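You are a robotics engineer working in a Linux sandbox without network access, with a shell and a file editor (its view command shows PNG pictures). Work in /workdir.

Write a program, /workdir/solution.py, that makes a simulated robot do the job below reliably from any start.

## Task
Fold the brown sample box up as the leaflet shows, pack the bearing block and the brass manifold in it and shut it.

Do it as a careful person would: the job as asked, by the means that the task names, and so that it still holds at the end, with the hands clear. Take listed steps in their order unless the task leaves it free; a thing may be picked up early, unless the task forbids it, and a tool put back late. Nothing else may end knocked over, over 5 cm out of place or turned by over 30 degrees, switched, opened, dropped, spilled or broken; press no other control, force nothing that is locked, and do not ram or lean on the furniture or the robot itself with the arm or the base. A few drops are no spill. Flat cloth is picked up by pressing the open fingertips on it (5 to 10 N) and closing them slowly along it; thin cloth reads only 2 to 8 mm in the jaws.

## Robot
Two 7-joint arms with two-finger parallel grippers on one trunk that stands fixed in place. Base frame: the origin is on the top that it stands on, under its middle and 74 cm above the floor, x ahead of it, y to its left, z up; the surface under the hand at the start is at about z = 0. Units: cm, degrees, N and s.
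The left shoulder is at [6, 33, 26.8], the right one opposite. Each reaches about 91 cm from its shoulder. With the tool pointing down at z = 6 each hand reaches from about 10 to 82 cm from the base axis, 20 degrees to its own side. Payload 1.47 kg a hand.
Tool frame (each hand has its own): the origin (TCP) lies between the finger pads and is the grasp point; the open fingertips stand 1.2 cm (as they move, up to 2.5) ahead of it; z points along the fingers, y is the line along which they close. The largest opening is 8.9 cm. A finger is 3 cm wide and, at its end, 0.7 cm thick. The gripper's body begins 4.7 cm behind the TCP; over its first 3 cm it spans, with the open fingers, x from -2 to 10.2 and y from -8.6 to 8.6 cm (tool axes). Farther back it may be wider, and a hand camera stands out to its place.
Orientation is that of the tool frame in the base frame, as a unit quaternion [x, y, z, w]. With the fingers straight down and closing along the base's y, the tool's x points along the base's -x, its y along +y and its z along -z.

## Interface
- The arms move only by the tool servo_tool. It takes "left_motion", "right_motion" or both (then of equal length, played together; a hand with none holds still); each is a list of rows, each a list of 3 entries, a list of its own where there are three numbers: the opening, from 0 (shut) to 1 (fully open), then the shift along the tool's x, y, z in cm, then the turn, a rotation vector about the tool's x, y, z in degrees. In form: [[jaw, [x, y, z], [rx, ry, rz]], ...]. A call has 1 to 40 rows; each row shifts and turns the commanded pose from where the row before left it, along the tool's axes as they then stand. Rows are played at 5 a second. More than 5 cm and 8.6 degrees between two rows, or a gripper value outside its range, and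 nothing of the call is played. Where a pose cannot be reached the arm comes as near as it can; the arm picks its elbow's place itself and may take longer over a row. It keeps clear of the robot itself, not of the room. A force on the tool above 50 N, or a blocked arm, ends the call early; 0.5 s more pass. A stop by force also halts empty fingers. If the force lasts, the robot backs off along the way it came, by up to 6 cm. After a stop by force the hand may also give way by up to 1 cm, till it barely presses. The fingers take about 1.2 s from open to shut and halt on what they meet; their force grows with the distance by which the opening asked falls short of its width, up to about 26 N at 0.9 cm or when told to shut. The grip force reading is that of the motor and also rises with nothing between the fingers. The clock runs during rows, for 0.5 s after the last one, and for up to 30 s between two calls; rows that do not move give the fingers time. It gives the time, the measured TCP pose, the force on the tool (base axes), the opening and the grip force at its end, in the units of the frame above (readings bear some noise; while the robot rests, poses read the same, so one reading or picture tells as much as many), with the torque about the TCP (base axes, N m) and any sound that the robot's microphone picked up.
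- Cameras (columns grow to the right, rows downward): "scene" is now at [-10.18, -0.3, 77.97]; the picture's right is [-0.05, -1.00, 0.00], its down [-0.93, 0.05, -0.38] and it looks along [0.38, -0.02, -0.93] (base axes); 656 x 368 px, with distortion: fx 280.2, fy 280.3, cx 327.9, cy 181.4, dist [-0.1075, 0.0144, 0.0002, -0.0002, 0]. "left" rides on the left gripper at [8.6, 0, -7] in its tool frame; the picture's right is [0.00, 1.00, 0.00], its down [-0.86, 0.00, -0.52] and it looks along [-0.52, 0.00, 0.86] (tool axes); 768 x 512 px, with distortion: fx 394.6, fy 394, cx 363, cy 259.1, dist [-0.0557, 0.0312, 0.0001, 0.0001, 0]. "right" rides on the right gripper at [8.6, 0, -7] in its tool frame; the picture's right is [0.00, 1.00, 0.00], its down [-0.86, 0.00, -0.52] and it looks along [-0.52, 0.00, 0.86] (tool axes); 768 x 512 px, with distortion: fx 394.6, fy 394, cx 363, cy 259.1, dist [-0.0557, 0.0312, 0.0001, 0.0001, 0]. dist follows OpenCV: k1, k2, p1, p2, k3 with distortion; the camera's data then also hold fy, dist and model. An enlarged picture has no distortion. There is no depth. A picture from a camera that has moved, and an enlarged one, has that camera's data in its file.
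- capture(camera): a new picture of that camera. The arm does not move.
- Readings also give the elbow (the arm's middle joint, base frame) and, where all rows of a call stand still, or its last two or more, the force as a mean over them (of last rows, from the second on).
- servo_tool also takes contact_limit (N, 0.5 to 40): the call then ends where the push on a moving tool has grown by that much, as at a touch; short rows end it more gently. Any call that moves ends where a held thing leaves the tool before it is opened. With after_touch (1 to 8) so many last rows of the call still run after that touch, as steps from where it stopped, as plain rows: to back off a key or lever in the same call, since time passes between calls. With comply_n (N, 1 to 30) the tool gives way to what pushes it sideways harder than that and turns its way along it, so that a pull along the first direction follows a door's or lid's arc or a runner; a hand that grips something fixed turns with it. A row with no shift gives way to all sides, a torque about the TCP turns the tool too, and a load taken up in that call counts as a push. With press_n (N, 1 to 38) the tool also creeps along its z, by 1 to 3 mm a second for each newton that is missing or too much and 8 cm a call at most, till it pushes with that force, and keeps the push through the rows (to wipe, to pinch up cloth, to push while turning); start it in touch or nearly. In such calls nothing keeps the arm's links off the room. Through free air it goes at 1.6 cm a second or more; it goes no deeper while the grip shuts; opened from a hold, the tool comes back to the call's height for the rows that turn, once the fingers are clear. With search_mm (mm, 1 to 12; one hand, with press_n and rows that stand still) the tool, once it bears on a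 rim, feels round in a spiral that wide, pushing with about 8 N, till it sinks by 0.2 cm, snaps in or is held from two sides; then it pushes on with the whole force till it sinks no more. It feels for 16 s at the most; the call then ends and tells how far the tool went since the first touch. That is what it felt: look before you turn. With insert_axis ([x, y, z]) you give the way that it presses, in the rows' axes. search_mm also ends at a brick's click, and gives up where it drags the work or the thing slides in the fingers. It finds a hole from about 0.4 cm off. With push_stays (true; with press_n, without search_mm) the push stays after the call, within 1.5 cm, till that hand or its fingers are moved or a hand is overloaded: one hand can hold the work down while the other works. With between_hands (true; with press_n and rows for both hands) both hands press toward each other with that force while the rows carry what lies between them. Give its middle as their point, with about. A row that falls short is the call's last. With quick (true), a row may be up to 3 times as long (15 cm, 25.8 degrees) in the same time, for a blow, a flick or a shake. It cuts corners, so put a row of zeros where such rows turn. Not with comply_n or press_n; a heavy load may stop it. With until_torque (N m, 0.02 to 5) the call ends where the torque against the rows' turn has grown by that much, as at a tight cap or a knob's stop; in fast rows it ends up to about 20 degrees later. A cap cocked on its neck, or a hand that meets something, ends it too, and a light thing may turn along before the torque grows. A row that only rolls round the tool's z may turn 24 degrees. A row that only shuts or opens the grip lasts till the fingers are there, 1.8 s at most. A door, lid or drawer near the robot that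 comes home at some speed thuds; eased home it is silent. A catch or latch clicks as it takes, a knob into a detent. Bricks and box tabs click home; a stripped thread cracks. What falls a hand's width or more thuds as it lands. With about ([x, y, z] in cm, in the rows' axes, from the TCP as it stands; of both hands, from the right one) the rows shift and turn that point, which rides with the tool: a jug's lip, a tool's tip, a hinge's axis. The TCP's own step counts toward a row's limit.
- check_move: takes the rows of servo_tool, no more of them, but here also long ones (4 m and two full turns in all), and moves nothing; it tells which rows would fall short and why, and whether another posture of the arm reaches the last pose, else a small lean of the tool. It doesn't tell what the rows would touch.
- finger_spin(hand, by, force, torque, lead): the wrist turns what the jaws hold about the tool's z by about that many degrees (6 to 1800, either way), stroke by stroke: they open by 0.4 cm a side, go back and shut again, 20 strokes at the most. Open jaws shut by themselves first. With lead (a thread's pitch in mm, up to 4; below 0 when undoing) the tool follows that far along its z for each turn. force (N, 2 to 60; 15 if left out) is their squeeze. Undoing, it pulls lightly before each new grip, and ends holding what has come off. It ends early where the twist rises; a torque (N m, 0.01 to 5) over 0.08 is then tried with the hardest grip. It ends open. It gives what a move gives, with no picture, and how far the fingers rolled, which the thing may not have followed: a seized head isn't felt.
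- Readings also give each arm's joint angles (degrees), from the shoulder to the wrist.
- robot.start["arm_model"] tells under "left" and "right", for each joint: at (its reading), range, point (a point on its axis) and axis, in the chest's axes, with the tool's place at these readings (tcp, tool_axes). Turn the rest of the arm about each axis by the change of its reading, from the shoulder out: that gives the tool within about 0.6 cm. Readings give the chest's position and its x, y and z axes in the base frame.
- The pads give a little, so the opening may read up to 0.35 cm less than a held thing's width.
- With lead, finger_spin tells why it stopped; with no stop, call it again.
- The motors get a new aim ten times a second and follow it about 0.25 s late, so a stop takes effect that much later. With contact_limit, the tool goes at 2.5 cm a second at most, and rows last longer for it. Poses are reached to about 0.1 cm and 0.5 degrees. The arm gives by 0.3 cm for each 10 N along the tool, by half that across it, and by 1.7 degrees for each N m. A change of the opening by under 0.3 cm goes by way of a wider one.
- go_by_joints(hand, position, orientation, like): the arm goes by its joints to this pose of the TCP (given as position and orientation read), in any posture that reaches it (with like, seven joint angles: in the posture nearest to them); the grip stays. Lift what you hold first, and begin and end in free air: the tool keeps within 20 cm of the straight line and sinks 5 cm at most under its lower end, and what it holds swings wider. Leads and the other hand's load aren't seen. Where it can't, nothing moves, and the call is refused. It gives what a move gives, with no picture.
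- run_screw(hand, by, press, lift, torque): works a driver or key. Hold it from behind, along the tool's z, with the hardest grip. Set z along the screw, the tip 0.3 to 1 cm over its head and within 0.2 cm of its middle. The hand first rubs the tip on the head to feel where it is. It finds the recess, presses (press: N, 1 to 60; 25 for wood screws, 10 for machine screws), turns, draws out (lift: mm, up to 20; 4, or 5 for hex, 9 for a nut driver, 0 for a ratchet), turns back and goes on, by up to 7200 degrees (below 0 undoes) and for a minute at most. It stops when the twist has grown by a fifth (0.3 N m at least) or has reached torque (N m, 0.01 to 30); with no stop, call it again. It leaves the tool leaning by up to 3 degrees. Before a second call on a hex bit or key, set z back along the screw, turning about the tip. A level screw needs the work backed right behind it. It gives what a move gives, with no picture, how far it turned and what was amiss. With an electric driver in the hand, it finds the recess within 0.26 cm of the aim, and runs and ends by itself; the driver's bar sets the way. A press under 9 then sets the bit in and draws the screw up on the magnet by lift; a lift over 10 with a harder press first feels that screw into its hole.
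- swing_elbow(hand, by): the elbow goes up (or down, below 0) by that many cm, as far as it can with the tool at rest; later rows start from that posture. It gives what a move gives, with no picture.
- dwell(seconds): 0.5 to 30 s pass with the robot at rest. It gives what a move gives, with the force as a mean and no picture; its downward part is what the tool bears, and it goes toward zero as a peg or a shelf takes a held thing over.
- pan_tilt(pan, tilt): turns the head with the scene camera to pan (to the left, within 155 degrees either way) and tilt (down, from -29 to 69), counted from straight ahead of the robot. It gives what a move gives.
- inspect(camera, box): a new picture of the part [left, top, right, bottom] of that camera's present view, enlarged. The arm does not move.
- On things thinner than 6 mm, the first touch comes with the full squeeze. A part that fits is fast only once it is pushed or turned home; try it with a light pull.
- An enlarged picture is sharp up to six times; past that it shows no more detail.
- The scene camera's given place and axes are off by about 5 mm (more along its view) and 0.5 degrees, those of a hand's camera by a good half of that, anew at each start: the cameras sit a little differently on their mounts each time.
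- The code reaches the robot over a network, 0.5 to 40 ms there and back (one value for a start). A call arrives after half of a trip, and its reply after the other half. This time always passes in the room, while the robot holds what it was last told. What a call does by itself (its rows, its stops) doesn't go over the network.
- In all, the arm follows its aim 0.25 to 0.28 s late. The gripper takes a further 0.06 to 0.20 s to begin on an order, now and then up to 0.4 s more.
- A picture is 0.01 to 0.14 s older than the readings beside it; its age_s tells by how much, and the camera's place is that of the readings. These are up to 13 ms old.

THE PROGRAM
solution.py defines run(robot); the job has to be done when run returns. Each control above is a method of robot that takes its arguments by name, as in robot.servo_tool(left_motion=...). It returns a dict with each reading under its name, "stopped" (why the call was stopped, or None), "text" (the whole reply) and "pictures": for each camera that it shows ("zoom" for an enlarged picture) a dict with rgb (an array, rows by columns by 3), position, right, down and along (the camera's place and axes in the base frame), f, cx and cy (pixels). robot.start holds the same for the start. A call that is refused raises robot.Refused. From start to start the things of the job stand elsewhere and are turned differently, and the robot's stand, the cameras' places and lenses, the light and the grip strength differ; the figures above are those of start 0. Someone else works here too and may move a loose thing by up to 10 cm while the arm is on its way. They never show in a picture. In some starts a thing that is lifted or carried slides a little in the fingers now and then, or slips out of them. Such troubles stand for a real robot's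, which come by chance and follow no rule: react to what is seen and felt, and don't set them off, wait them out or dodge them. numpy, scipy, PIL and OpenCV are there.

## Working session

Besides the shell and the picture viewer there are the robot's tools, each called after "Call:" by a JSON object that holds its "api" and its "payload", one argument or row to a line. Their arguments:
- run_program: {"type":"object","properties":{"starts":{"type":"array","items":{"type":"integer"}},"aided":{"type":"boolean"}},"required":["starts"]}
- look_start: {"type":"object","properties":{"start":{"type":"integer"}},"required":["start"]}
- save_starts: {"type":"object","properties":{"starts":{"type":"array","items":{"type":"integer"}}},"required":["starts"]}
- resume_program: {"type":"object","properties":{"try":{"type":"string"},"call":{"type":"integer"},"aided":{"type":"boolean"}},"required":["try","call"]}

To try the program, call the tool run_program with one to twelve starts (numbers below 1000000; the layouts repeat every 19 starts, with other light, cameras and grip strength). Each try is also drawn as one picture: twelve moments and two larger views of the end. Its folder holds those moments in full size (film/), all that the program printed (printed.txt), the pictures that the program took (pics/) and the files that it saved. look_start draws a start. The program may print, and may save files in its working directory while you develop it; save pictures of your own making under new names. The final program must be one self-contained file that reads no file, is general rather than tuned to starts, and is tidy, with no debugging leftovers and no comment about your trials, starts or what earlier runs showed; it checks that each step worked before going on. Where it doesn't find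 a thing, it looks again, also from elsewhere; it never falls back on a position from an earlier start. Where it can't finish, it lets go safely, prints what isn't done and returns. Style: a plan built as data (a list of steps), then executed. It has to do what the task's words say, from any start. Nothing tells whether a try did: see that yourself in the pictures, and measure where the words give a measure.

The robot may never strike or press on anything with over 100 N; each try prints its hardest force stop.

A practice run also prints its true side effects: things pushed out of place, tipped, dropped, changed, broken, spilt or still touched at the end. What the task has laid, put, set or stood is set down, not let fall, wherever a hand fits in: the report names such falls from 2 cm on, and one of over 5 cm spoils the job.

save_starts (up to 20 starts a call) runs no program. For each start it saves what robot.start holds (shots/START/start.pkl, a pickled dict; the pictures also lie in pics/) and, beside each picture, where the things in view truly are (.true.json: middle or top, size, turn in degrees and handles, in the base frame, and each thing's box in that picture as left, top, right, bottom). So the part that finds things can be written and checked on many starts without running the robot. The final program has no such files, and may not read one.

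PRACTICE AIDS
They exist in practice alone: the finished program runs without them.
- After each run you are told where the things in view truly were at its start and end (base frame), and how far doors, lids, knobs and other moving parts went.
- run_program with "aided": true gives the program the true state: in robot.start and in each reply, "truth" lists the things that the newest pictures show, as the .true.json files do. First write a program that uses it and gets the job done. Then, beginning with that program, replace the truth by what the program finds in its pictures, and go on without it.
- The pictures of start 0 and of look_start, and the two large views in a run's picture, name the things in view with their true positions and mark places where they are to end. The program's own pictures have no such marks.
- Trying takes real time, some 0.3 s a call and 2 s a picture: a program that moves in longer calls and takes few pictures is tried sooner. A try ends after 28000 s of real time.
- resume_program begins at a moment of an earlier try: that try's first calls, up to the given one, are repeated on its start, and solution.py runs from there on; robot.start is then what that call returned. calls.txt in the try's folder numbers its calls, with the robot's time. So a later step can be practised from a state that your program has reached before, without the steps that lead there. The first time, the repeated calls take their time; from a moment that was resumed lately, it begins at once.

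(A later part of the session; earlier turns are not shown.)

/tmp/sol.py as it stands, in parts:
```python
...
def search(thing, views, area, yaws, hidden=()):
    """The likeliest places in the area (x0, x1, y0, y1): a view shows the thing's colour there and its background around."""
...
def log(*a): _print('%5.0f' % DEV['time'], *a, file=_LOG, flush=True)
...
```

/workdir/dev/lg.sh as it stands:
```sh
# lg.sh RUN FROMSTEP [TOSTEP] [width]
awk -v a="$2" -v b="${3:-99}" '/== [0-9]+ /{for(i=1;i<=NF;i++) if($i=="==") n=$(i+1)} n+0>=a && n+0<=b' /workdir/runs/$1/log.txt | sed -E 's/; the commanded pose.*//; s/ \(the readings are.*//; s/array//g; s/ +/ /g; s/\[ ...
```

```bash
cd /workdir && sh dev/lg.sh 090_start68 14 15 170 | grep -v 'bear \|elbow\|roll' | tail -50;  echo; sh dev/lg.sh 090_start57 15 15 170 | grep -v 'bear \|elbow' | head -30
```

```text
 764 <115> box (25.0 -15.8 0.5) err 0.02 0.12 0.5 sh 1.00
 766 by joints left [29. -41. 10. 128. 6. 93. 127.] [-53. -28. 5. 125. 28. 64. -57.]
 779 tray r tip [8.7 1.48 1.62] err [0.06 0.05 -0.09] F [0 0 0] w 0.25 [97 -45 -106 166 -24 10 -76]
 785 tray r tip [8.73 9.66 7.25] err [0.09 -0.1 0.39] F [-1 -4 11] w 0.32 [97 43 -44 103 -2 87 -40]
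 788 tray r tip [8.73 4.04 5.93] err [0.07 0.01 0.23] F [2 2 4] w 0.28 [98 -14 -61 151 -22 39 -36]
 794 by joints left [-54. -28. 6. 125. 29. 64. -57.] [44. -40. 1. 128. 0. 92. 135.]
 803 [116l] b=16
 803 <117> box (25.1 -12.1 0.1) err 0.01 -0.42 0.1 bo=0 sh 0.34
 803 <117> box (25.1 -12.1 0.1) err 0.01 -0.42 0.1 sh 0.72
 803 TROUBLE the back wall has not kept its crease
 803 l tip [-0.29 26.36 25.05] err [0.04 0.02 0.05] F [0 0 0] w 0.0 [40 -43 3 145 2 78 133]
 803 r tip [0.19 -25.83 24.87] err [0.12 -0.19 -0.13] F [0 0 0] w 0.0 [17 -64 -19 152 -17 90 97]
 806 <119> box (25.1 -12.1 -0.2) err 0.02 -0.37 -0.2 sh 0.64
 806 <119> box (25.1 -12.1 -0.2) err 0.02 -0.36 -0.2 sh 0.64
 806 drag [('left', (0, 27, 0), ([0., 0., -1.])), ('right', (0, 12.3, 0), ([0., 0., -1.]))] [24.85 -16. -0.]
 814 LOST box 0.44
 814 TROUBLE lost sight of the box
 814 l tip [0.01 26.99 16.02] err [0.02 -0.02 0.02] F [1 0 -1] w 0.0 [63 -42 -18 158 -14 64 55]
 814 r tip [-0.06 12.17 16.06] err [-0.05 -0.13 0.06] F [-1 0 -1] w 0.0 [60 -14 0 139 0 55 60]
 818 by joints right [61. -18. -1. 112. -0. 86. 60.] [-29. -62. -4. 134. 13. 81. -30.]
 822 by joints left [66. -42. -14. 128. -9. 94. 55.] [-29. -62. -4. 134. 13. 81. -30.]
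 825 <125> box (25.2 -11.9 -0.5) err 0.13 -0.19 -0.5 
 827 by joints left [-27. -62. -4. 134. 12. 81. -29.] [37. -44. 0. 130. 0. 94. 126.]
 835 LOST box 0.63
 835 LOST box 0.63
 835 TROUBLE lost sight of the box
 835 l tip [-0.09 29.96 25.02] err [-0.1 -0.03 0.02] F [-1 -1 0] w 0.0 [33 -48 3 148 2 80 124]
 835 r tip [-0. -21.9 24.96] err [-0.01 0.1 -0.04] F [0 0 0] w 0.0 [-54 -73 27 151 26 99 50]
 837 by joints left [33. -44. 3. 130. 2. 94. 124.] [-29. -62. -4. 134. 13. 81. -30.]
 845 <130> box (25.2 -11.9 -0.4) err 0.10 -0.23 -0.4 
 846 by joints left [-27. -62. -4. 134. 12. 81. -29.] [37. -44. 0. 130. 0. 94. 127.]
 854 LOST box 0.63
 854 LOST box 0.63
 854 TROUBLE lost sight of the box
 854 l tip [0.08 30.11 25.] err [0.07 0.11 0.] F [0 0 0] w 0.0 [34 -48 3 148 2 80 124]
 854 r tip [-0.01 -22.01 24.94] err [-0.01 -0.01 -0.06] F [0 0 0] w 0.0 [-53 -72 27 151 26 98 50]
 856 by joints left [34. -45. 2. 130. 2. 94. 125.] [-29. -62. -4. 134. 13. 81. -30.]
 882 by joints left [-28. -29. -14. 126. 15. 60. -47.] [51. -58. 7. 130. -19. 89. 53.]
 887 by joints right [-12. -33. -26. 127. 6. 58. -39.] [51. -58. 7. 130. -19. 89. 53.]
 890 <141> box (25.2 -11.9 -0.5) err 0.09 -0.23 -0.5 
 898 <143> box (25.1 -12.1 -0.1) err 0.01 -0.41 -0.1 sh 0.63
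 898 <143> box (25.1 -12.1 -0.1) err 0.01 -0.42 -0.1 sh 0.63
 898 drag [('left', (0, 12.3, 0), ([0., 0., -1.]))] [24.85 -16. -0.12]
 900 by joints right [18. -56. -10. 134. -8. 101. 102.] [-53. -28. 5. 125. 28. 64. -57.]
 908 LOST box 0.50
 908 TROUBLE lost sight of the box
 908 l tip [-0. 12.28 16.06] err [-0. -0.02 0.06] F [-1 0 0] w 0.0 [48 -14 12 139 4 55 57]
 908 r tip [16.51 -45.86 37.46] err [0.01 -0.01 -0.] F [0 0 -1] w 0.0 [-54 -28 6 125 29 64 -57]
 909 PRINT Not done: fold the back wall; fold the far wing; fold the near wing; fold the flap; set the box on i
 909 END call 551 real 1577

 556 == 15 fold the back wall call 304 real 949
 564 <67> box (27.1 -2.4 -1.0) err -0.02 0.17 0.0 nw=90 bo=-2 fbe=90 ffe=90 nfe=90 nbe=90 f=90 s=90 i=90 sh 1.00
 564 <67> box (27.1 -2.4 -1.0) err -0.02 0.17 0.0 sh 1.00
 564 drag [('left', (0, 27, 0), ([0., 0., -1.])), ('right', (0, 12.3, 0), ([0., 0., -1.]))] [26. -16. 0.]
 571 <70> box (26.9 -2.6 -1.4) err -0.15 0.05 -0.4 sh 0.93
 574 pressed l tip [27.48 24.3 0.27] err [-0.14 -0.15 0.32] F [-4 2 10] w 0.0 [28 -19 -9 177 -8 22 27]
 574 pressed r tip [27.19 9.94 0.27] err [-0.07 0.19 0.32] F [-1 -3 6] w 0.01 [40 23 24 126 -16 33 76]
 584 dragged l tip [25.67 8.42 0.25] err [-0.02 0.08 0.3] F [1 6 13] w 0.0 [44 -2 8 161 0 22 52]
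 584 dragged r tip [25.79 -5.81 0.28] err [0.03 0.55 0.33] F [0 1 8] w 0.01 [27 1 26 157 -1 22 54]
 585 <73> box (26.7 -16.0 1.3) err -0.20 -0.01 -0.7 sh 0.92
 585 drag [('left', (0, 27, 0), ([0., 0., -1.])), ('right', (0, 12.3, 0), ([0., 0., -1.]))] [26. -16. -0.]
 589 pressed l tip [26.03 10.97 0.26] err [-0.04 -0.02 0.31] F [-3 4 12] w 0.0 [43 -5 6 164 1 22 48]
 589 pressed r tip [26.38 -3.4 0.25] err [-0.04 0.31 0.3] F [-2 -3 12] w 0.01 [26 5 28 152 -5 24 58]
 590 dragged l tip [26.05 10.92 0.27] err [0.11 -0.08 0.32] F [0 2 10] w 0.0 [43 -5 6 164 1 21 46]
 590 dragged r tip [25.94 -3.19 0.26] err [0.3 0.48 0.31] F [5 0 6] w 0.01 [27 4 28 153 -5 23 62]
 592 <76> box (26.6 -16.1 1.3) err -0.20 -0.10 -0.7 sh 0.93
 592 drag [('left', (0, 27, 0), ([0., 0., -1.])), ('right', (0, 12.3, 0), ([0., 0., -1.]))] [26. -16. -0.]
 595 pressed l tip [25.86 10.86 0.26] err [-0.12 -0.03 0.31] F [-4 2 11] w 0.0 [43 -5 6 164 1 21 48]
 595 pressed r tip [26.35 -3.46 0.28] err [0.04 0.35 0.33] F [-3 -3 9] w 0.01 [25 5 30 152 -6 24 59]
 596 dragged l tip [25.97 10.89 0.25] err [-0.05 -0.21 0.3] F [-4 0 10] w 0.0 [43 -5 6 164 1 21 45]
 596 dragged r tip [26.05 -3.13 0.26] err [0.36 0.45 0.31] F [3 -3 9] w 0.01 [26 5 30 152 -6 23 62]
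 598 <79> box (26.5 -16.0 1.1) err -0.15 -0.05 -0.9 sh 0.93
 605 <81> box (26.7 -15.8 1.6) err -0.00 0.18 -0.4 sh 1.00
 605 <81> box (26.7 -15.8 1.6) err -0.00 0.18 -0.4 sh 1.00
 606 by joints left [21. -40. 15. 127. 9. 92. 123.] [-53. -28. 5. 125. 28. 64. -57.]
 620 tray r tip [8.56 1.74 1.73] err [-0.08 0.3 0.01] F [0 0 0] w 0.27 [101 -43 -104 163 -12 11 -85]
 626 tray r tip [8.65 10.05 7.] err [0.01 0.27 0.15] F [0 0 0] w 0.27 [95 43 -42 101 -3 86 -40]
 628 tray r tip [8.62 4.29 5.79] err [-0.04 0.22 0.09] F [-1 0 -1] w 0.27 [96 -10 -61 149 -15 37 -43]
 634 by joints left [-54. -28. 6. 125. 29. 64. -57.] [42. -39. 1. 127. 0. 92. 135.]
 643 [82l] b=32
```

```bash
cd /workdir && cat > dev/touch.py <<'E'
import glob,re,sys
import numpy as np
rows=[]
for f in sorted(glob.glob('runs/0[789]*/log.txt')):
    if int(f[5:8])<78: continue
    step=None; bx=None; cur=None
    for l in open(f):
        m=re.search(r'== (\d+) ',l)
        if m: step=int(m.group(1)); cur=None
        m=re.search(r'> box \((\S+) (\S+) (\S+)\)',l)
        if m: bx=m.groups()
        m=re.search(r'(touch \S+|lifted) (\w) tip \[(.*?)\] err \[(.*?)\] F \[(.*?)\] w (\S+) \[(.*?)\]',l)
        if m:
            if cur is None: cur=dict(run=f[5:-8],step=step,box=bx,ev=[]); rows.append(cur)
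            cur['ev'].append((m.group(1),*[np.array(m.group(i).split(),float) for i in (3,4,5)],float(m.group(6)),np.array(m.group(7).split(),float)))
for st in (4,5,12,16,17,18):
    R=[r for r in rows if r['step']==st]; ok=[r for r in R if len(r['ev'])==2]
    print('step',st,len(R),'first-time',len(ok),'z %.2f+-%.2f'%(np.mean([r['ev'][0][1][2] for r in ok]),np.std([r['ev'][0][1][2] for r in ok])),'F',np.mean([r['ev'][0][3] for r in ok],axis=0).round(1),'lifted F',np.mean([r['ev'][1][3] for r in ok],axis=0).round(1))
    for r in R:
        if len(r['ev'])>2: print('   ',r['run'],r['box'][0],len(r['ev']),' | '.join('%s x%.2f z%.2f F%d,%d'%(e[0][-5:],e[1][0],e[1][2],e[3][0],e[3][2]) for e in r['ev'][:5]),'q',r['ev'][0][5].astype(int))
print([(r['box'][0],int(r['ev'][0][5][3]),round(r['ev'][0][1][2],2),int(r['ev'][0][3][2])) for r in sorted([r for r in rows if r['step']==18 and len(r['ev'])==2],key=lambda r:float(r['box'][0]))][:22])
E
python dev/touch.py | sed 's/np.float64//g'
```

```text
step 4 57 first-time 51 z 0.18+-0.02 F [11.3 -2.   3.8] lifted F [11.5 -3.7  6.1]
    078_start26 27.5 3  0.04 x3.49 z0.18 F8,3 |  0.04 x3.41 z0.17 F13,4 | ifted x1.75 z3.95 F10,5 q [-16 -44 101 146  62  44 124]
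    078_start43 27.9 3  0.04 x3.53 z0.16 F13,6 |  0.04 x3.53 z0.16 F14,5 | ifted x1.85 z3.95 F11,6 q [-15 -59  97 144  73  57 118]
    079_start31 26.5 3  0.04 x3.40 z0.18 F11,4 |  0.04 x3.41 z0.19 F11,5 | ifted x1.60 z4.06 F11,6 q [-12 -57  97 145  72  56 120]
    087_start41 26.0 3  0.04 x3.41 z0.18 F11,5 |  0.04 x3.33 z0.20 F10,0 | ifted x1.61 z3.94 F12,6 q [-27 -17 112 150  26  25 152]
    087_start64 27.7 3  0.04 x2.74 z0.47 F1,7 | -0.22 x3.41 z0.18 F13,7 | ifted x1.83 z3.69 F14,7 q [-35 -15 116 150  19  24 155]
    090_start68 26.7 4  0.04 x2.84 z0.46 F2,5 | -0.20 x3.39 z0.14 F12,6 |  0.04 x3.44 z0.16 F11,5 | ifted x1.61 z4.04 F12,8 q [-14 -50  99 145  67  49 123]
step 5 57 first-time 30 z 0.22+-0.03 F [ 6.1 -0.5  0.6] lifted F [7.9 1.8 3.1]
    078_start27 27.6 3  0.04 x3.33 z0.36 F7,0 | -0.12 x3.32 z0.18 F7,1 | ifted x1.42 z4.09 F9,4 q [ 58  26 -13 119  15  40 125]
    079_start25 26.9 3  0.04 x3.28 z0.44 F6,-1 | -0.20 x3.31 z0.20 F5,4 | ifted x1.34 z4.13 F8,4 q [ 37  24  10 121   0  39 135]
    079_start30 23.1 3  0.04 x3.28 z0.36 F7,0 | -0.13 x3.32 z0.18 F5,3 | ifted x1.22 z4.09 F9,5 q [ 60  21 -10 126  13  37 130]
    079_start36 27.2 4  0.04 x3.27 z0.23 F6,0 | ifted x0.93 z4.03 F0,0 |  0.04 x3.06 z0.25 F4,1 | ifted x0.91 z3.85 F4,0 q [ 62  26 -16 120  17  41 123]
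    079_start37 27.7 3  0.04 x3.09 z0.46 F1,2 | -0.22 x3.27 z0.19 F4,4 | ifted x1.40 z3.96 F9,3 q [ 45  25   0 119   6  40 131]
    086_start19 27.4 3  0.04 x3.24 z0.31 F6,0 | -0.07 x3.25 z0.19 F6,1 | ifted x1.27 z4.13 F7,3 q [ 39  25   6 120   2  39 134]
    086_start32 27.6 3  0.04 x3.32 z0.30 F7,0 | -0.06 x3.31 z0.18 F8,0 | ifted x1.43 z4.11 F7,2 q [ 40  25   5 120   3  39 134]
    086_start34 23.3 4  0.04 x3.22 z0.22 F6,0 | ifted x0.72 z3.98 F0,0 |  0.04 x3.01 z0.24 F3,1 | ifted x0.76 z4.06 F4,0 q [ 42  21   7 127   3  36 136]
    086_start44 26.8 3  0.04 x3.03 z0.48 F2,3 | -0.24 x3.33 z0.20 F7,1 | ifted x1.50 z4.12 F9,4 q [ 42  24   4 121   4  39 132]
    086_start45 27.8 3  0.04 x3.41 z0.33 F10,0 | -0.10 x3.39 z0.19 F9,0 | ifted x1.40 z4.21 F8,5 q [ 41  25   4 119   3  39 133]
    087_start41 23.2 3  0.04 x3.34 z0.31 F6,0 | -0.07 x3.27 z0.25 F8,-1 | ifted x1.38 z4.14 F9,4 q [ 42  21   8 127   2  36 136]
    087_start47 27.1 3  0.04 x3.35 z0.39 F7,0 | -0.16 x3.34 z0.18 F6,1 | ifted x1.37 z4.14 F8,4 q [ 40  24   6 120   2  39 134]
    087_start49 22.8 3  0.04 x3.31 z0.29 F7,0 | -0.05 x3.31 z0.21 F8,1 | ifted x1.46 z4.13 F9,4 q [ 42  20   7 128   3  36 137]
    087_start52 27.7 3  0.04 x3.25 z0.32 F6,0 | -0.08 x3.26 z0.19 F5,2 | ifted x1.32 z4.15 F8,3 q [ 42  25   4 119   3  40 132]
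    087_start64 26.5 3  0.04 x3.02 z0.44 F2,2 | -0.20 x3.29 z0.21 F6,3 | ifted x1.44 z4.08 F9,4 q [ 29  25  18 121  -5  39 140]
    089_start41 23.2 3  0.04 x3.31 z0.36 F8,0 | -0.13 x3.33 z0.20 F7,1 | ifted x1.36 z4.13 F9,5 q [ 67  21 -17 126  17  38 127]
    089_start44 26.7 3  0.04 x3.34 z0.37 F5,0 | -0.13 x3.32 z0.24 F6,-1 | ifted x1.26 z4.27 F8,3 q [ 40  24   7 120   2  39 133]
    089_start46 27.9 3  0.04 x3.25 z0.32 F7,-1 | -0.08 x3.26 z0.23 F6,-1 | ifted x1.38 z4.21 F8,3 q [ 53  26  -8 118  12  40 127]
    089_start47 27.0 3  0.04 x3.41 z0.37 F6,0 | -0.13 x3.41 z0.20 F6,1 | ifted x1.46 z4.17 F8,4 q [ 42  24   4 120   4  39 133]
    089_start49 23.0 3  0.04 x3.24 z0.40 F6,0 | -0.17 x3.25 z0.22 F6,0 | ifted x1.32 z4.16 F8,3 q [ 56  20  -6 127  11  37 131]
    089_start50 27.5 3  0.04 x3.26 z0.34 F7,0 | -0.11 x3.28 z0.19 F5,2 | ifted x1.30 z4.16 F8,3 q [ 58  25 -13 120  15  40 124]
    089_start55 27.6 3  0.04 x3.20 z0.34 F7,0 | -0.10 x3.18 z0.19 F8,0 | ifted x1.33 z4.10 F8,3 q [ 61  26 -16 119  16  41 123]
    090_start62 27.8 3  0.04 x3.25 z0.37 F6,-1 | -0.14 x3.25 z0.20 F6,1 | ifted x1.33 z4.09 F8,3 q [ 41  25   5 119   3  40 133]
    090_start67 27.4 4  0.04 x3.31 z0.20 F4,2 |  0.04 x3.26 z0.29 F8,0 | -0.06 x3.28 z0.26 F7,-1 | ifted x1.34 z4.17 F8,3 q [ 54  25  -8 119  12  40 126]
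    090_start70 27.4 3  0.04 x3.26 z0.32 F9,0 | -0.09 x3.27 z0.19 F7,1 | ifted x1.42 z4.07 F8,3 q [ 41  24   4 121   4  38 134]
    090_start72 23.6 3  0.04 x2.96 z0.48 F2,3 | -0.20 x3.35 z0.20 F8,0 | ifted x1.49 z4.16 F8,3 q [ 44  21   6 126   4  37 135]
    090_start82 26.7 3  0.04 x3.31 z0.31 F4,0 | -0.07 x3.29 z0.21 F5,-1 | ifted x1.40 z4.05 F7,2 q [ 48  24  -2 121   8  39 130]
step 12 57 first-time 55 z 0.19+-0.01 F [8.7 1.3 4.9] lifted F [11.6 -1.3  6.1]
    079_start36 27.0 3  0.04 x3.16 z0.44 F2,6 | -0.19 x3.24 z0.18 F10,11 | ifted x1.83 z3.66 F13,6 q [ 33 -17  -3 176  13  18  19]
    090_start70 27.0 3  0.04 x3.19 z0.42 F4,8 | -0.18 x3.29 z0.18 F10,11 | ifted x1.76 z3.78 F13,6 q [ 32 -15  -3 174  13  19  16]
step 16 54 first-time 12 z 0.23+-0.04 F [ 8.2 -0.2  0.9] lifted F [9.2 1.3 4.3]
    078_start21 26.3 3  0.04 x2.54 z0.31 F11,0 | -0.09 x2.56 z0.16 F10,1 | ifted x0.95 z3.48 F10,4 q [-63 -60  98 135  72  69  79]
    078_start27 26.3 3  0.04 x2.58 z0.47 F12,0 | -0.25 x2.58 z0.21 F11,0 | ifted x0.98 z3.49 F8,3 q [-63 -60  98 135  72  69  80]
    078_start35 24.5 3  0.04 x2.58 z0.34 F13,0 | -0.13 x2.58 z0.17 F13,0 | ifted x1.08 z3.41 F9,4 q [-59 -57  98 137  70  66  82]
    079_start25 26.2 3  0.04 x2.61 z0.41 F10,-1 | -0.19 x2.64 z0.19 F10,0 | ifted x1.08 z3.46 F9,4 q [-63 -60  98 134  72  69  80]
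    079_start36 26.3 3  0.04 x2.55 z0.29 F12,0 | -0.07 x2.57 z0.18 F10,0 | ifted x0.91 z3.51 F9,4 q [-62 -60  98 135  72  69  81]
    079_start37 26.6 3  0.04 x2.50 z0.32 F12,0 | -0.09 x2.49 z0.23 F12,0 | ifted x0.94 z3.57 F10,5 q [-64 -59  99 134  70  68  81]
    086_start19 26.4 3  0.04 x2.62 z0.34 F9,0 | -0.11 x2.61 z0.19 F9,0 | ifted x1.11 z3.52 F10,4 q [ 35  11   2 141   6  32 123]
    086_start23 24.5 3  0.04 x2.53 z0.32 F10,0 | -0.09 x2.57 z0.18 F9,0 | ifted x0.92 z3.52 F9,5 q [ 38  10   1 143   6  31 125]
    086_start32 26.4 3  0.04 x2.57 z0.44 F9,0 | -0.22 x2.59 z0.21 F8,0 | ifted x0.89 z3.60 F9,5 q [ 36  12   2 140   6  32 124]
    086_start34 24.6 3  0.04 x2.53 z0.40 F8,0 | -0.16 x2.55 z0.22 F8,0 | ifted x0.90 z3.58 F9,4 q [ 38  10   2 142   6  32 125]
    086_start44 26.3 3  0.04 x2.57 z0.33 F9,0 | -0.10 x2.55 z0.25 F8,-1 | ifted x0.95 z3.54 F9,4 q [ 37  11   2 141   6  32 124]
    086_start45 26.3 3  0.04 x2.62 z0.34 F9,0 | -0.12 x2.61 z0.19 F9,0 | ifted x1.00 z3.57 F8,4 q [ 36  11   2 141   6  32 124]
    086_start48 26.5 3  0.04 x2.50 z0.30 F9,0 | -0.07 x2.50 z0.28 F8,0 | ifted x0.84 z3.63 F8,4 q [ 36  12   2 140   6  32 123]
    087_start40 26.2 3  0.04 x2.57 z0.51 F9,0 | -0.25 x2.63 z0.17 F7,4 | ifted x1.00 z3.49 F9,4 q [ 36  11   2 140   5  32 124]
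    087_start47 26.5 3  0.04 x2.63 z0.33 F9,0 | -0.10 x2.60 z0.20 F10,-1 | ifted x1.02 z3.54 F8,3 q [ 36  12   2 140   6  32 124]
    087_start49 24.4 3  0.04 x2.57 z0.34 F10,0 | -0.11 x2.55 z0.26 F10,0 | ifted x0.95 z3.59 F9,4 q [ 38  10   2 143   6  31 125]
    087_start50 26.0 3  0.04 x2.57 z0.43 F9,0 | -0.20 x2.59 z0.17 F8,2 | ifted x0.94 z3.52 F10,5 q [ 37  12   2 140   6  32 124]
    087_start54 24.9 3  0.04 x2.52 z0.32 F10,0 | -0.09 x2.54 z0.19 F9,1 | ifted x0.91 z3.58 F9,4 q [ 38   9   1 144   6  31 126]
    087_start55 26.2 3  0.04 x2.51 z0.41 F9,0 | -0.18 x2.50 z0.20 F10,0 | ifted x1.00 z3.47 F9,4 q [ 36  11   2 140   6  32 124]
    087_start61 24.6 3  0.04 x2.53 z0.39 F10,0 | -0.16 x2.56 z0.17 F9,0 | ifted x0.93 z3.58 F9,4 q [ 38  10   2 143   6  32 126]
    087_start64 26.0 3  0.04 x2.55 z0.31 F9,0 | -0.08 x2.52 z0.23 F10,-1 | ifted x0.94 z3.55 F8,3 q [ 36  12   2 140   6  32 124]
    089_start40 26.2 3  0.04 x2.58 z0.33 F9,0 | -0.10 x2.58 z0.20 F9,0 | ifted x0.97 z3.61 F9,4 q [ 36  12   2 140   6  32 124]
    089_start41 25.0 4  0.04 x2.56 z0.30 F9,0 | -0.07 x2.56 z0.33 F9,-1 | -0.20 x2.54 z0.20 F8,0 | ifted x0.92 z3.54 F9,5 q [ 38  10   2 143   6  31 125]
    089_start44 26.6 3  0.04 x2.54 z0.36 F9,0 | -0.13 x2.57 z0.20 F9,0 | ifted x0.99 z3.52 F8,4 q [ 36  12   2 140   6  32 123]
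    089_start46 26.2 3  0.04 x2.51 z0.33 F9,0 | -0.10 x2.53 z0.19 F8,0 | ifted x0.87 z3.54 F8,4 q [ 36  12   2 140   6  32 124]
    089_start47 25.9 3  0.04 x2.65 z0.37 F10,0 | -0.14 x2.65 z0.19 F10,0 | ifted x1.05 z3.52 F9,4 q [ 37  11   2 141   6  32 124]
    089_start49 25.0 3  0.04 x2.52 z0.35 F8,0 | -0.11 x2.55 z0.19 F8,0 | ifted x0.82 z3.65 F8,4 q [ 38   9   2 143   7  31 125]
    089_start50 26.2 3  0.04 x2.59 z0.30 F9,0 | -0.07 x2.57 z0.24 F10,-1 | ifted x0.96 z3.67 F8,4 q [ 36  12   2 140   6  32 123]
    089_start52 26.1 3  0.04 x2.22 z0.45 F3,4 | -0.20 x2.53 z0.18 F6,3 | ifted x0.97 z3.56 F10,5 q [ 36  11   2 140   6  33 124]
    089_start54 24.4 3  0.04 x2.51 z0.32 F10,0 | -0.09 x2.53 z0.17 F9,0 | ifted x0.94 z3.54 F9,4 q [ 39   9   1 144   6  31 125]
    089_start55 26.3 3  0.04 x2.20 z0.49 F2,3 | -0.20 x2.55 z0.22 F9,0 | ifted x1.01 z3.57 F10,5 q [ 36  11   2 141   6  33 124]
    089_start61 23.4 3  0.04 x2.58 z0.34 F8,0 | -0.11 x2.58 z0.20 F9,0 | ifted x0.97 z3.57 F8,4 q [ 38   8   2 145   7  31 126]
    089_start64 26.1 3  0.04 x2.53 z0.41 F7,0 | -0.18 x2.52 z0.21 F7,1 | ifted x0.93 z3.55 F9,4 q [ 36  11   2 140   6  32 123]
    090_start57 26.6 3  0.04 x2.59 z0.40 F9,-1 | -0.18 x2.58 z0.20 F10,0 | ifted x0.99 z3.55 F8,4 q [ 36  11   1 140   6  32 124]
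    090_start58 24.2 3  0.04 x2.49 z0.35 F8,0 | -0.11 x2.48 z0.18 F8,0 | ifted x0.88 z3.58 F9,4 q [ 38  10   2 143   7  32 126]
    090_start59 26.1 3  0.04 x2.60 z0.36 F8,0 | -0.14 x2.56 z0.24 F10,0 | ifted x1.00 z3.55 F8,4 q [ 36  11   2 141   6  32 124]
    090_start62 26.3 3  0.04 x2.58 z0.33 F9,0 | -0.10 x2.56 z0.20 F11,0 | ifted x0.95 z3.57 F8,4 q [ 36  12   2 140   5  32 124]
    090_start67 26.5 3  0.04 x2.55 z0.30 F9,0 | -0.07 x2.52 z0.17 F9,0 | ifted x0.98 z3.59 F9,5 q [ 36  12   1 140   6  32 124]
    090_start72 25.2 3  0.04 x2.55 z0.32 F9,0 | -0.09 x2.55 z0.20 F9,0 | ifted x0.93 z3.55 F9,4 q [ 38  10   1 142   6  32 124]
    090_start75 26.2 3  0.04 x2.58 z0.38 F10,0 | -0.15 x2.58 z0.17 F10,0 | ifted x0.93 z3.56 F8,3 q [ 36  12   2 140   6  32 124]
    090_start82 26.4 3  0.04 x2.57 z0.41 F9,0 | -0.18 x2.56 z0.19 F9,1 | ifted x0.94 z3.52 F8,4 q [ 36  12   2 140   6  32 123]
    090_start83 25.8 3  0.04 x2.62 z0.34 F11,0 | -0.12 x2.61 z0.18 F10,0 | ifted x1.11 z3.56 F11,5 q [ 36  11   2 141   6  32 124]
step 17 54 first-time 53 z 0.17+-0.02 F [13.  -0.7  6.2] lifted F [11.2 -1.   5.1]
    087_start40 26.2 4  0.04 x2.40 z0.17 F15,6 | ifted x0.78 z3.32 F0,0 |  0.04 x2.34 z0.19 F11,2 | ifted x0.69 z3.42 F7,3 q [ 39 -13  39 170   9  19 159]
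step 18 54 first-time 48 z 0.17+-0.02 F [11.  -1.6  6.8] lifted F [11.8 -0.6  7.3]
    079_start36 26.4 3  0.04 x2.41 z0.40 F1,4 | -0.16 x2.46 z0.17 F7,11 | ifted x0.83 z3.36 F16,11 q [ 62 -15 -27 174  -7  16  44]
    087_start41 24.7 18  0.04 x2.37 z0.40 F14,7 | -0.18 x2.35 z0.32 F15,15 | -0.25 x2.34 z0.31 F15,16 | -0.25 x2.37 z0.31 F15,20 | -0.25 x2.34 z0.31 F17,18 q [ 59 -14 -24 171   7  25  31]
    087_start61 24.6 3  0.04 x2.09 z0.44 F5,7 | -0.20 x2.39 z0.16 F12,11 | ifted x0.96 z3.32 F16,11 q [ 61 -17 -24 175  -8  17  46]
    089_start50 26.2 3  0.04 x2.12 z0.45 F4,7 | -0.20 x2.43 z0.15 F14,12 | ifted x1.12 z3.30 F14,8 q [ 65 -14 -31 173 -10  17  44]
    089_start61 23.3 4  0.04 x2.41 z0.34 F13,8 | -0.12 x2.40 z0.31 F13,12 | -0.20 x2.41 z0.31 F14,16 | ifted x1.18 z3.26 F17,10 q [ 63 -17 -26 174   2  24  38]
    090_start58 24.2 44  0.04 x2.31 z0.40 F7,12 | -0.18 x2.27 z0.21 F12,18 | ifted x0.54 z3.25 F0,0 | -0.18 x2.37 z0.19 F13,18 | ifted x0.57 z3.22 F0,0 q [ 62 -17 -24 175  -7  18  46]
[('24.0', 176, (0.19), 7), ('24.4', 176, (0.16), 5), ('24.4', 176, (0.15), 5), ('24.5', 175, (0.18), 7), ('24.5', 175, (0.15), 7), ('24.6', 175, (0.17), 8), ('24.7', 175, (0.19), 3), ('24.9', 176, (0.18), 5), ('24.9', 176, (0.19), 5), ('25.0', 175, (0.15), 8), ('25.1', 174, (0.14), 13), ('25.1', 174, (0.16), 8), ('25.6', 175, (0.16), 4), ('25.8', 174, (0.17), 4), ('26.0', 173, (0.19), 4), ('26.0', 173, (0.16), 4), ('26.0', 174, (0.19), 5), ('26.1', 173, (0.18), 7), ('26.1', 173, (0.17), 5), ('26.1', 173, (0.18), 4), ('26.2', 173, (0.2), 7), ('26.2', 173, (0.13), 10)]
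```

View /workdir/runs/090_start58/film.png

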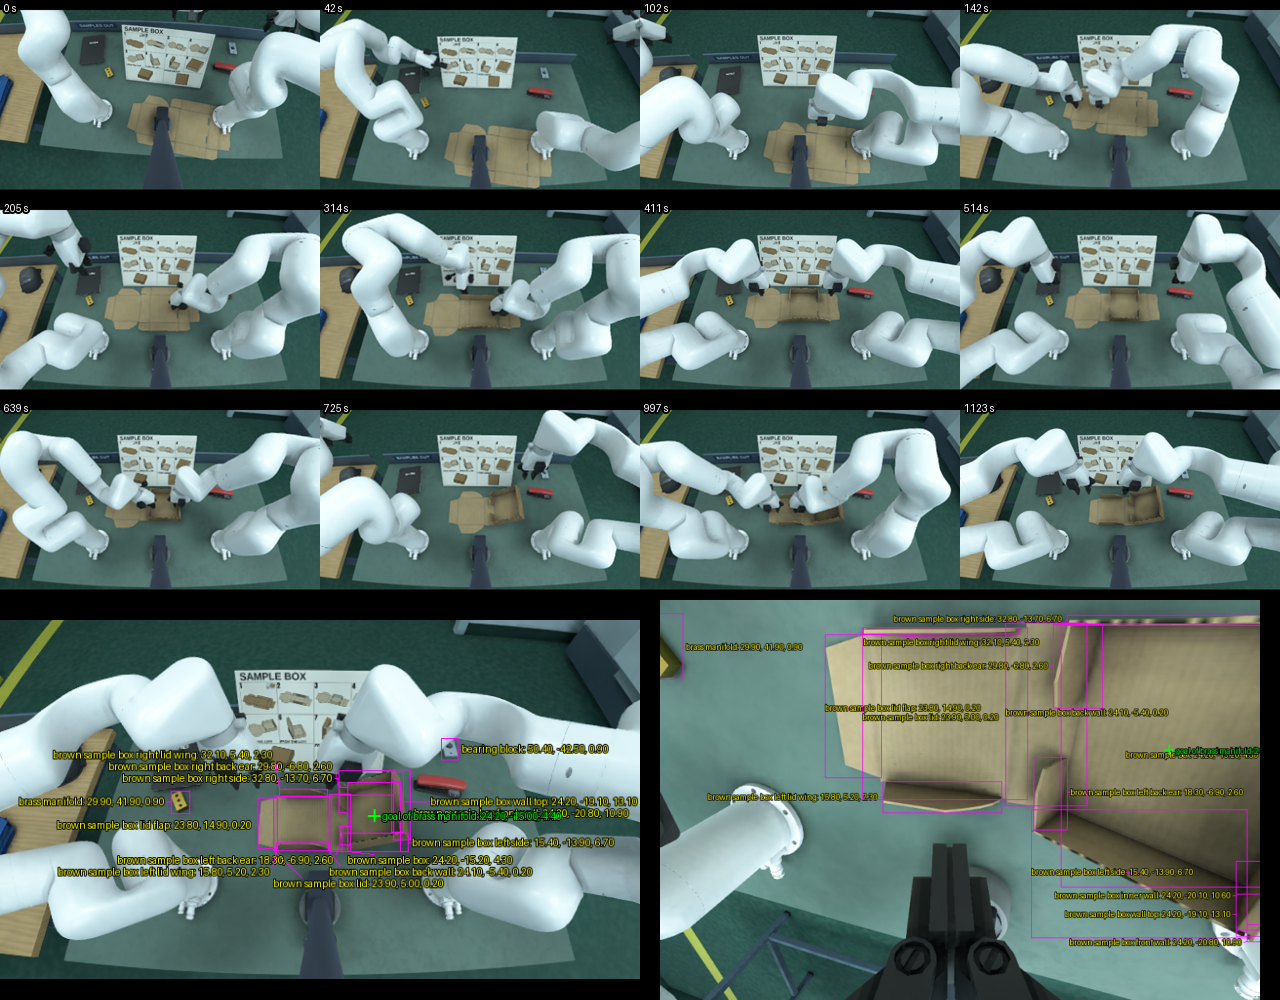

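```bash
cd /workdir && sh dev/lg.sh 090_start58 16 17 170 | grep -v 'bear \|elbow' | head -30; ls runs/090_start58 | grep -v '^p[0-9]\|^state'; sed -n '476,484p' runs/090_start58/calls.txt | cut -c1-250
```

```text
 735 == 16 fold the far wing call 429 real 1158
 735 <111> box (24.2 -16.1 0.9) err 0.07 -0.06 -0.1 fg=2 sh 1.00
 735 <111> box (24.2 -16.1 1.0) err 0.07 -0.06 -0.0 sh 1.00
 754 holds r tip [-0.04 18.98 0.29] err [0.51 0.55 1.44] F [-1 -1 29] w 0.0 [56 8 12 153 47 6 20]
 754 [112l] b=32
 754 <112> box (24.2 -16.1 1.0) err 0.07 -0.05 -0.0 sh 1.00
 754 <112> box (24.2 -16.1 1.0) err 0.08 -0.05 -0.0 bo=29 sh 1.00
 758 touch 0.04 l tip [2.49 -0.14 0.35] err [0.47 -0.14 0.18] F [8 3 0] w 4.16 [38 10 2 143 7 32 126]
 760 touch -0.11 l tip [2.48 -0.17 0.18] err [0.46 -0.16 0.15] F [8 -1 0] w 4.12 [38 10 2 143 7 31 125]
 764 lifted l tip [0.88 -0.16 3.58] err [0.58 -0.14 0.36] F [9 0 4] w 4.17 [39 2 3 146 6 36 128]
 768 [113l] fg=21
 768 <113> box (24.2 -16.1 1.0) err 0.04 -0.04 0.0 fg=19 sh 1.00
 768 <113> box (24.2 -16.1 1.0) err 0.04 -0.04 0.0 sh 1.00
 777 bent 152.5 l tip [-4.81 -0.09 2.29] err [-0.03 -0.08 0.25] F [1 -1 3] w 4.01 [39 6 3 143 18 48 118]
 789 [114l] fg=92
 789 <114> box (24.2 -16.1 1.1) err 0.05 -0.05 0.1 fg=93 sh 1.00
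 789 <114> box (24.2 -16.1 1.1) err 0.04 -0.05 0.1 sh 1.00
 789 == 17 fold the near wing call 460 real 1233
 793 touch 0.04 l tip [2.43 -0.02 0.17] err [0.39 -0.02 -0.] F [13 1 2] w 4.26 [43 -14 40 171 12 20 163]
 798 lifted l tip [1.01 -0.04 3.45] err [0.29 -0.05 0.08] F [13 -1 7] w 4.23 [46 -23 34 169 15 30 156]
 801 [115l] ng=19
 801 <115> box (24.2 -16.1 0.8) err -0.05 -0.03 -0.2 ng=16 sh 1.00
 801 <115> box (24.2 -16.1 0.8) err -0.06 -0.03 -0.2 sh 1.00
 810 bent 151.7 l tip [-4.66 0.14 2.25] err [0.1 0.14 0.29] F [1 2 4] w 3.99 [22 -21 56 171 -9 17 175]
 822 [116l] ng=91
 822 <116> box (24.2 -16.1 0.7) err -0.09 -0.03 -0.3 ng=93 sh 1.00
 822 <116> box (24.2 -16.1 0.7) err -0.08 -0.03 -0.3 sh 1.00
calls.txt
film
film.png
log.txt
pics
printed.txt
solution.py
476 821.9 s capture
477 825.4 s servo_tool
478 827.3 s servo_tool
479 829.3 s servo_tool
480 830.4 s servo_tool
481 833.7 s servo_tool
482 834.5 s servo_tool
483 836.4 s servo_tool
484 837.5 s servo_tool
```

```bash
cd /workdir && sh dev/lg.sh 090_start59 21 22 170 | grep -v 'bear \|elbow\| way ' | sed -n '/STAGED/,$p' | head -52; echo; sh dev/lg.sh 090_start60 22 22 170 | grep -v 'bear \|elbow\| way ' | head -24
```

```text
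 830 STAGED drop manifold 8.2 19 20
 833 TROUBLE staged
 833 l tip [8.28 19.09 20.07] err [0.08 0.1 -0.08] F [0 0 0] w 0.01 [-39 -46 69 126 43 78 102]
 833 r tip [14.81 -42.16 37.66] err [0.02 0.09 0.2] F [0 0 0] w 0.01 [3 -38 -36 126 -6 58 -30]
 838 by joints left [19. -14. 23. 107. 6. 86. 132.] [-29. -62. -4. 134. 13. 81. -30.]
 846 true bearing block -3.1 0.4 1.2 91
 846 true brass manifold 15.2 11.0 0.9 -105
 846 <99> manifold (41.1 -5.0 -105.5) err -0.06 -0.16 -0.5 
 847 by joints left [-27. -62. -4. 134. 11. 81. -29.] [43. -39. 1. 127. 0. 92. 134.]
 856 [100l] b=2
 856 <101> box (26.1 -15.9 1.2) err -0.01 0.11 0.2 b=1 sh 1.00
 856 <101> box (26.1 -15.9 1.2) err -0.01 0.11 0.2 sh 1.00
 860 by joints left [39. -39. 3. 127. 2. 92. 132.] [-53. -28. 5. 125. 28. 64. -57.]
 872 true bearing block -3.0 0.4 1.2 91
 872 true brass manifold 15.3 10.8 0.9 -105
 872 <102> manifold (41.2 -4.8 -105.7) err 0.02 -0.03 -0.7 sh 1.00
 872 carry manifold 0 right [29.59 -15.82 91.23] z [0. 0. -1.] 15,8,11 12,7,11 9,5,11 6,4,11 4,2,11
 890 >> stopped in row 20 (right hand): F changed by as much as was asked
 890 set r tip [29.56 -13.46 0.59] err [0. 0. 0.] F [0 0 -2] w 3.19 [-28 -13 74 161 30 26 107]
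 892 true brass manifold 3.6 -0.1 1.2 92
 892 <103> manifold (29.6 -15.8 91.3) err -0.09 0.12 -0.7 sh 1.00
 892 == 22 shut the box call 481 real 1392
 895 by joints left [-54. -28. 6. 125. 29. 64. -57.] [43. -39. 1. 127. 0. 92. 135.]
 906 <105> box (26.1 -16.2 1.2) err -0.00 -0.16 0.2 b=8 l=-12 sh 1.00
 906 <105> box (26.1 -16.2 1.2) err -0.00 -0.16 0.2 sh 1.00
 906 true bearing block -3.0 0.6 1.2 91
 906 true brass manifold 3.6 0.2 1.2 92
 906 <107> box (26.1 -16.2 1.2) err -0.00 -0.15 0.2 b=0 ng=92 fl=48 l=0 sh 1.00
 906 <107> box (26.1 -16.2 1.2) err -0.00 -0.15 0.2 sh 1.00
 906 <109> box (26.1 -16.1 1.2) err -0.00 -0.15 0.2 sh 1.00
 906 <109> box (26.1 -16.1 1.2) err -0.00 -0.15 0.2 sh 1.00
 909 by joints left [40. -40. 3. 127. 2. 92. 133.] [-53. -28. 5. 125. 28. 64. -57.]
 922 lid r tip [8.23 20.97 1.98] err [0.03 -0.18 -0.05] F [0 0 0] w 0.25 [65 43 -3 89 -15 82 158]
 928 lid r tip [8.2 8.04 13.44] err [-0. -0.08 0.17] F [0 0 -2] w 0.33 [56 -24 -33 160 55 35 67]
 932 lid r tip [8.18 18.19 8.72] err [-0.03 -0.01 0.11] F [1 0 0] w 0.3 [51 8 2 127 -5 49 145]
 938 by joints left [-54. -28. 6. 125. 29. 64. -57.] [43. -39. 1. 127. 0. 92. 135.]
 946 [110l] fg=90 b=16
 946 true bearing block -3.0 0.9 1.2 92
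 946 true brass manifold 3.5 0.6 1.2 92
 946 <111> box (26.1 -15.8 1.2) err -0.02 -0.15 0.2 b=15 sh 0.99
 946 <111> box (26.1 -15.8 1.2) err -0.02 -0.15 0.2 sh 0.99
 961 >> stopped in row 30 (left hand): F passed its limit at 60 N
 961 TROUBLE stopped in row 30 (left hand): F passed its limit at 60 N
 961 l tip [1.86 5.02 12.32] err [0. 0. 0.] F [-1 4 4] w 0.01 [137 -10 -77 144 16 15 45]
 961 r tip [1.57 -9.81 3.97] err [0. 0. 0.] F [0 -3 1] w 0.0 [44 -75 -99 170 -54 56 14]
 979 [112l] l=26 b=19
 979 true bearing block -2.6 -0.4 1.2 90
 979 true brass manifold 4.0 -0.9 1.2 90
 979 <113> box (26.5 -17.0 -0.0) err 0.03 -0.17 -0.0 b=20 l=23 sh 0.67
 979 <113> box (26.5 -17.0 -0.0) err 0.03 -0.17 -0.0 sh 1.00
 994 >> stopped in row 31 (left hand): F passed its limit at 60 N
 994 TROUBLE stopped in row 31 (left hand): F passed its limit at 60 N

 994 == 22 shut the box call 567 real 1745
 996 by joints left [-54. -28. 6. 125. 28. 64. -57.] [46. -41. 1. 129. 1. 93. 138.]
 1009 <137> box (24.0 -16.4 1.0) err -0.01 -0.15 -0.0 b=7 l=-9 sh 1.00
 1009 <137> box (24.0 -16.4 1.0) err -0.01 -0.15 -0.0 sh 1.00
 1009 true bearing block -3.1 0.1 1.2 -89
 1009 true brass manifold 3.5 0.4 1.2 -89
 1009 <139> box (24.0 -16.5 1.1) err -0.00 -0.15 0.1 b=0 fg=90 ng=90 l=0 sh 1.00
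 1009 <139> box (24.0 -16.5 1.0) err -0.00 -0.15 0.0 sh 1.00
 1009 <141> box (24.0 -16.5 1.0) err -0.01 -0.16 0.0 sh 1.00
 1009 <141> box (24.0 -16.5 1.0) err -0.01 -0.16 0.0 sh 1.00
 1012 by joints left [42. -41. 3. 128. 2. 93. 136.] [-53. -28. 5. 125. 28. 64. -57.]
 1025 lid r tip [8.19 21.06 2.1] err [-0.02 -0.09 0.09] F [0 0 0] w 0.28 [42 45 30 91 -33 88 172]
 1031 lid r tip [8.25 8.1 13.37] err [0.05 -0.02 0.1] F [0 0 -2] w 0.28 [16 -24 6 162 68 48 59]
 1034 lid r tip [8.26 18.24 8.72] err [0.06 0.02 0.11] F [-1 0 -1] w 0.28 [10 8 46 130 -12 49 152]
 1039 by joints left [-54. -28. 6. 125. 29. 64. -57.] [47. -41. 1. 128. 1. 93. 138.]
 1050 [142l] fg=90 b=18
 1050 true bearing block -3.1 0.2 1.2 -89
 1050 true brass manifold 3.5 0.5 1.2 -89
 1050 <143> box (24.0 -16.4 0.8) err 0.03 -0.26 -0.2 b=16 sh 0.99
 1050 <143> box (24.0 -16.4 0.8) err 0.03 -0.26 -0.2 sh 0.99
 1068 swung l tip [3.39 2.46 8.59] err [0.01 -0.02 0.04] F [1 0 2] w 0.01 [176 -20 -115 136 -24 17 79]
 1068 swung r tip [3.49 -11.01 3.89] err [0.12 -0.03 0.02] F [0 0 1] w 0.0 [40 -38 -78 172 0 40 -28]
 1075 [144r] fl=54 l=64 fbe=90 b=90 nbe=90
 1075 true bearing block -3.1 -0.3 1.2 -89
```

```bash
cd /workdir && sh dev/lg.sh 090_start83 21 24 200 | grep -v 'bear \|elbow\| way \|by joints\|true' | sed -n '/STAGED/,$p' | grep -v 'swung\|tucked\|lowered\|pressed' | head -48; echo;  sh dev/lg.sh 090_start67 21 21 200 | grep -v 'bear \|elbow\| way \|by joints' | sed -n '/STAGED/,$p' | head -20
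```

```text
 935 STAGED drop manifold 6.6 0 11
 939 TROUBLE staged
 939 l tip [6.53 -0.08 11.16] err [-0.08 -0.07 0.01] F [0 0 0] w 0.0 [45 23 18 104 -9 54 158]
 939 r tip [15.28 -42.12 37.39] err [-0.07 0.05 -0.07] F [0 0 0] w 0.0 [17 -45 -44 126 -19 60 -20]
 951 <112> manifold (33.2 -15.0 93.8) err -0.03 -0.10 -0.2 
 960 <114> box (26.4 -15.6 2.7) err -0.01 -0.16 -0.3 sh 1.00
 960 <114> box (26.4 -15.6 2.7) err -0.01 -0.16 -0.3 sh 1.00
 960 draw manifold right [30.17 -15. 93.83] [0.34 0.02 -0.94] [-0.07 1. 0.]
 980 >> stopped in row 16 (right hand): F changed by as much as was asked
 985 on part r tip [33.09 -15. 2.13] err [0.24 -0.02 0.2] F [0 0 11] w 0.0 [12 -9 16 167 -65 6 -1]
 988 drawn r tip [29.61 -15.01 2.12] err [0.16 -0.03 0.19] F [1 0 5] w 0.0 [18 -15 16 173 -58 7 -3]
 989 <115> manifold (30.0 -14.9 93.4) err 0.25 0.01 -0.6 sh 1.00
 994 <116> manifold (29.9 -14.9 93.2) err 0.13 0.02 -0.8 sh 1.00
 997 carry manifold 0 right [29.89 -15.4 92.66] z [0. 0. -1.] 4,1,6
 1006 >> stopped in row 9 (right hand): F changed by as much as was asked
 1006 set r tip [29.88 -15.48 0.64] err [0. 0. 0.] F [0 -1 -3] w 3.19 [55 -7 -20 164 -7 22 -52]
 1008 <117> manifold (30.0 -15.4 92.5) err 0.06 0.02 -0.5 sh 1.00
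 1008 == 22 shut the box call 552 real 1721
 1023 <119> box (26.4 -15.6 2.6) err -0.07 -0.22 0.6 l=-2 sh 1.00
 1023 <119> box (26.4 -15.6 2.6) err -0.07 -0.22 0.6 sh 1.00
 1048 [120r] fl=56 l=64 b=90 fbe=90 nbe=90
 1052 [122r] fl=114 l=71 b=85
 1056 >> stopped in row 5 (left hand): the held thing left the tool
 1057 [124r] l=80 fl=93
 1078 [126l] b=88 fl=87 l=92
 1078 <127> box (26.4 -15.7 2.5) err -0.01 -0.02 -0.5 b=90 fl=88 l=120 sh 1.00
 1078 <127> box (26.4 -15.7 2.5) err -0.01 -0.02 -0.5 sh 1.00
 1078 == 23 push the box aside call 596 real 1854
 1078 push right [25.51 4.33 2.51] [-0.04 0.98 -0.21] [0.01 -0.21 -0.98]
 1100 <129> box (25.8 4.9 2.5) err 0.16 0.02 -0.5 b=88 l=92 sh 1.00
 1100 push left [18. 4. 2.52] [-1. -0.04 0.] [0. 0. -1.]
 1121 <131> box (17.9 4.4 2.7) err -7.75 -0.47 -0.3 sh 1.00
 1121 == 24 put back what was moved call 614 real 1904
 1130 <132> stapler (30.9 52.5 33.0) err 0.07 0.11 0.0 sh 1.00
 1130 carry stapler 0 left [20.55 -14.66 32.98] z [0. 0. -1.] 15,47,6 14,40,6 15,33,6 15,24,6 12,16,11 8,10,11 6,3,11 5,-4,11 3,-12,11 2,-19,6
 1143 >> stopped in row 32 (left hand): F passed its limit at 54 N
 1143 TROUBLE stopped in row 32 (left hand): F passed its limit at 54 N
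 1143 l tip [2.85 -16.95 8.05] err [0. 0. 0.] F [1 5 4] w 2.28 [16 24 59 121 -27 52 122]
 1143 r tip [20.68 -63.47 37.44] err [0. 0. 0.] F [0 0 0] w 0.0 [-54 -28 6 125 29 64 -57]
 1144 >> stopped in row 2 (left hand): F changed by as much as was asked
 1159 <135> stapler (20.9 -6.6 18.9) err -9.90 -59.02 -14.1 
 1159 l tip [14.4 36.98 43.47] err [0.02 0.05 0.01] F [1 0 0] w 0.01 [-27 -62 -4 133 12 81 -29]
 1159 r tip [10.43 -47.09 43.37] err [-0.08 -0.12 -0.09] F [1 0 0] w 0.0 [-53 -62 4 132 27 88 -46]
 1159 <138> stapler (20.9 -6.6 18.9) err -9.90 -59.01 -14.1 
 1159 l tip [14.4 36.98 43.47] err [0.02 0.05 0.01] F [1 0 0] w 0.01 [-27 -62 -4 133 12 81 -29]
 1159 r tip [10.43 -47.09 43.37] err [-0.08 -0.12 -0.09] F [1 0 0] w 0.0 [-53 -62 4 132 27 88 -46]
 1159 <141> stapler (20.9 -6.6 18.9) err -9.90 -59.01 -14.1 
 1159 l tip [14.4 36.98 43.47] err [0.02 0.05 0.01] F [1 0 0] w 0.01 [-27 -62 -4 133 12 81 -29]

 966 STAGED drop manifold 4 0 11
 968 >> heard: thud
 970 TROUBLE staged
 970 l tip [4.06 -0.01 11.09] err [0.05 -0.02 -0.06] F [0 0 0] w 0.0 [-58 -48 105 103 50 70 123]
 970 r tip [14.59 -42.16 37.43] err [-0.02 -0.04 -0.03] F [0 0 0] w 0.0 [-54 -28 6 125 28 64 -57]
 981 true bearing block -3.2 0.1 1.2 91
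 981 true brass manifold 3.9 -0.3 1.2 87
 981 <103> manifold (30.3 -16.4 86.9) err -0.02 -0.06 -0.1 
 990 <105> box (26.4 -16.0 0.7) err -0.03 -0.14 -0.3 sh 1.00
 990 <105> box (26.4 -16.0 0.8) err -0.03 -0.14 -0.2 sh 1.00
 1004 <106> manifold (30.4 -16.4 87.0) err 0.07 -0.07 -0.0 sh 1.00
 1004 carry manifold 0 right [29.87 -15.99 90.75] z [0. 0. -1.] 4,-3,6
 1013 set r tip [29.86 -18.41 0.47] err [-0.03 -0.01 0.02] F [-1 0 -3] w 3.21 [36 -9 -5 167 -2 22 -58]
 1016 true brass manifold 3.4 0.2 1.2 91
 1016 <107> manifold (29.9 -15.8 90.6) err 0.09 -0.02 -0.4 sh 1.00
```

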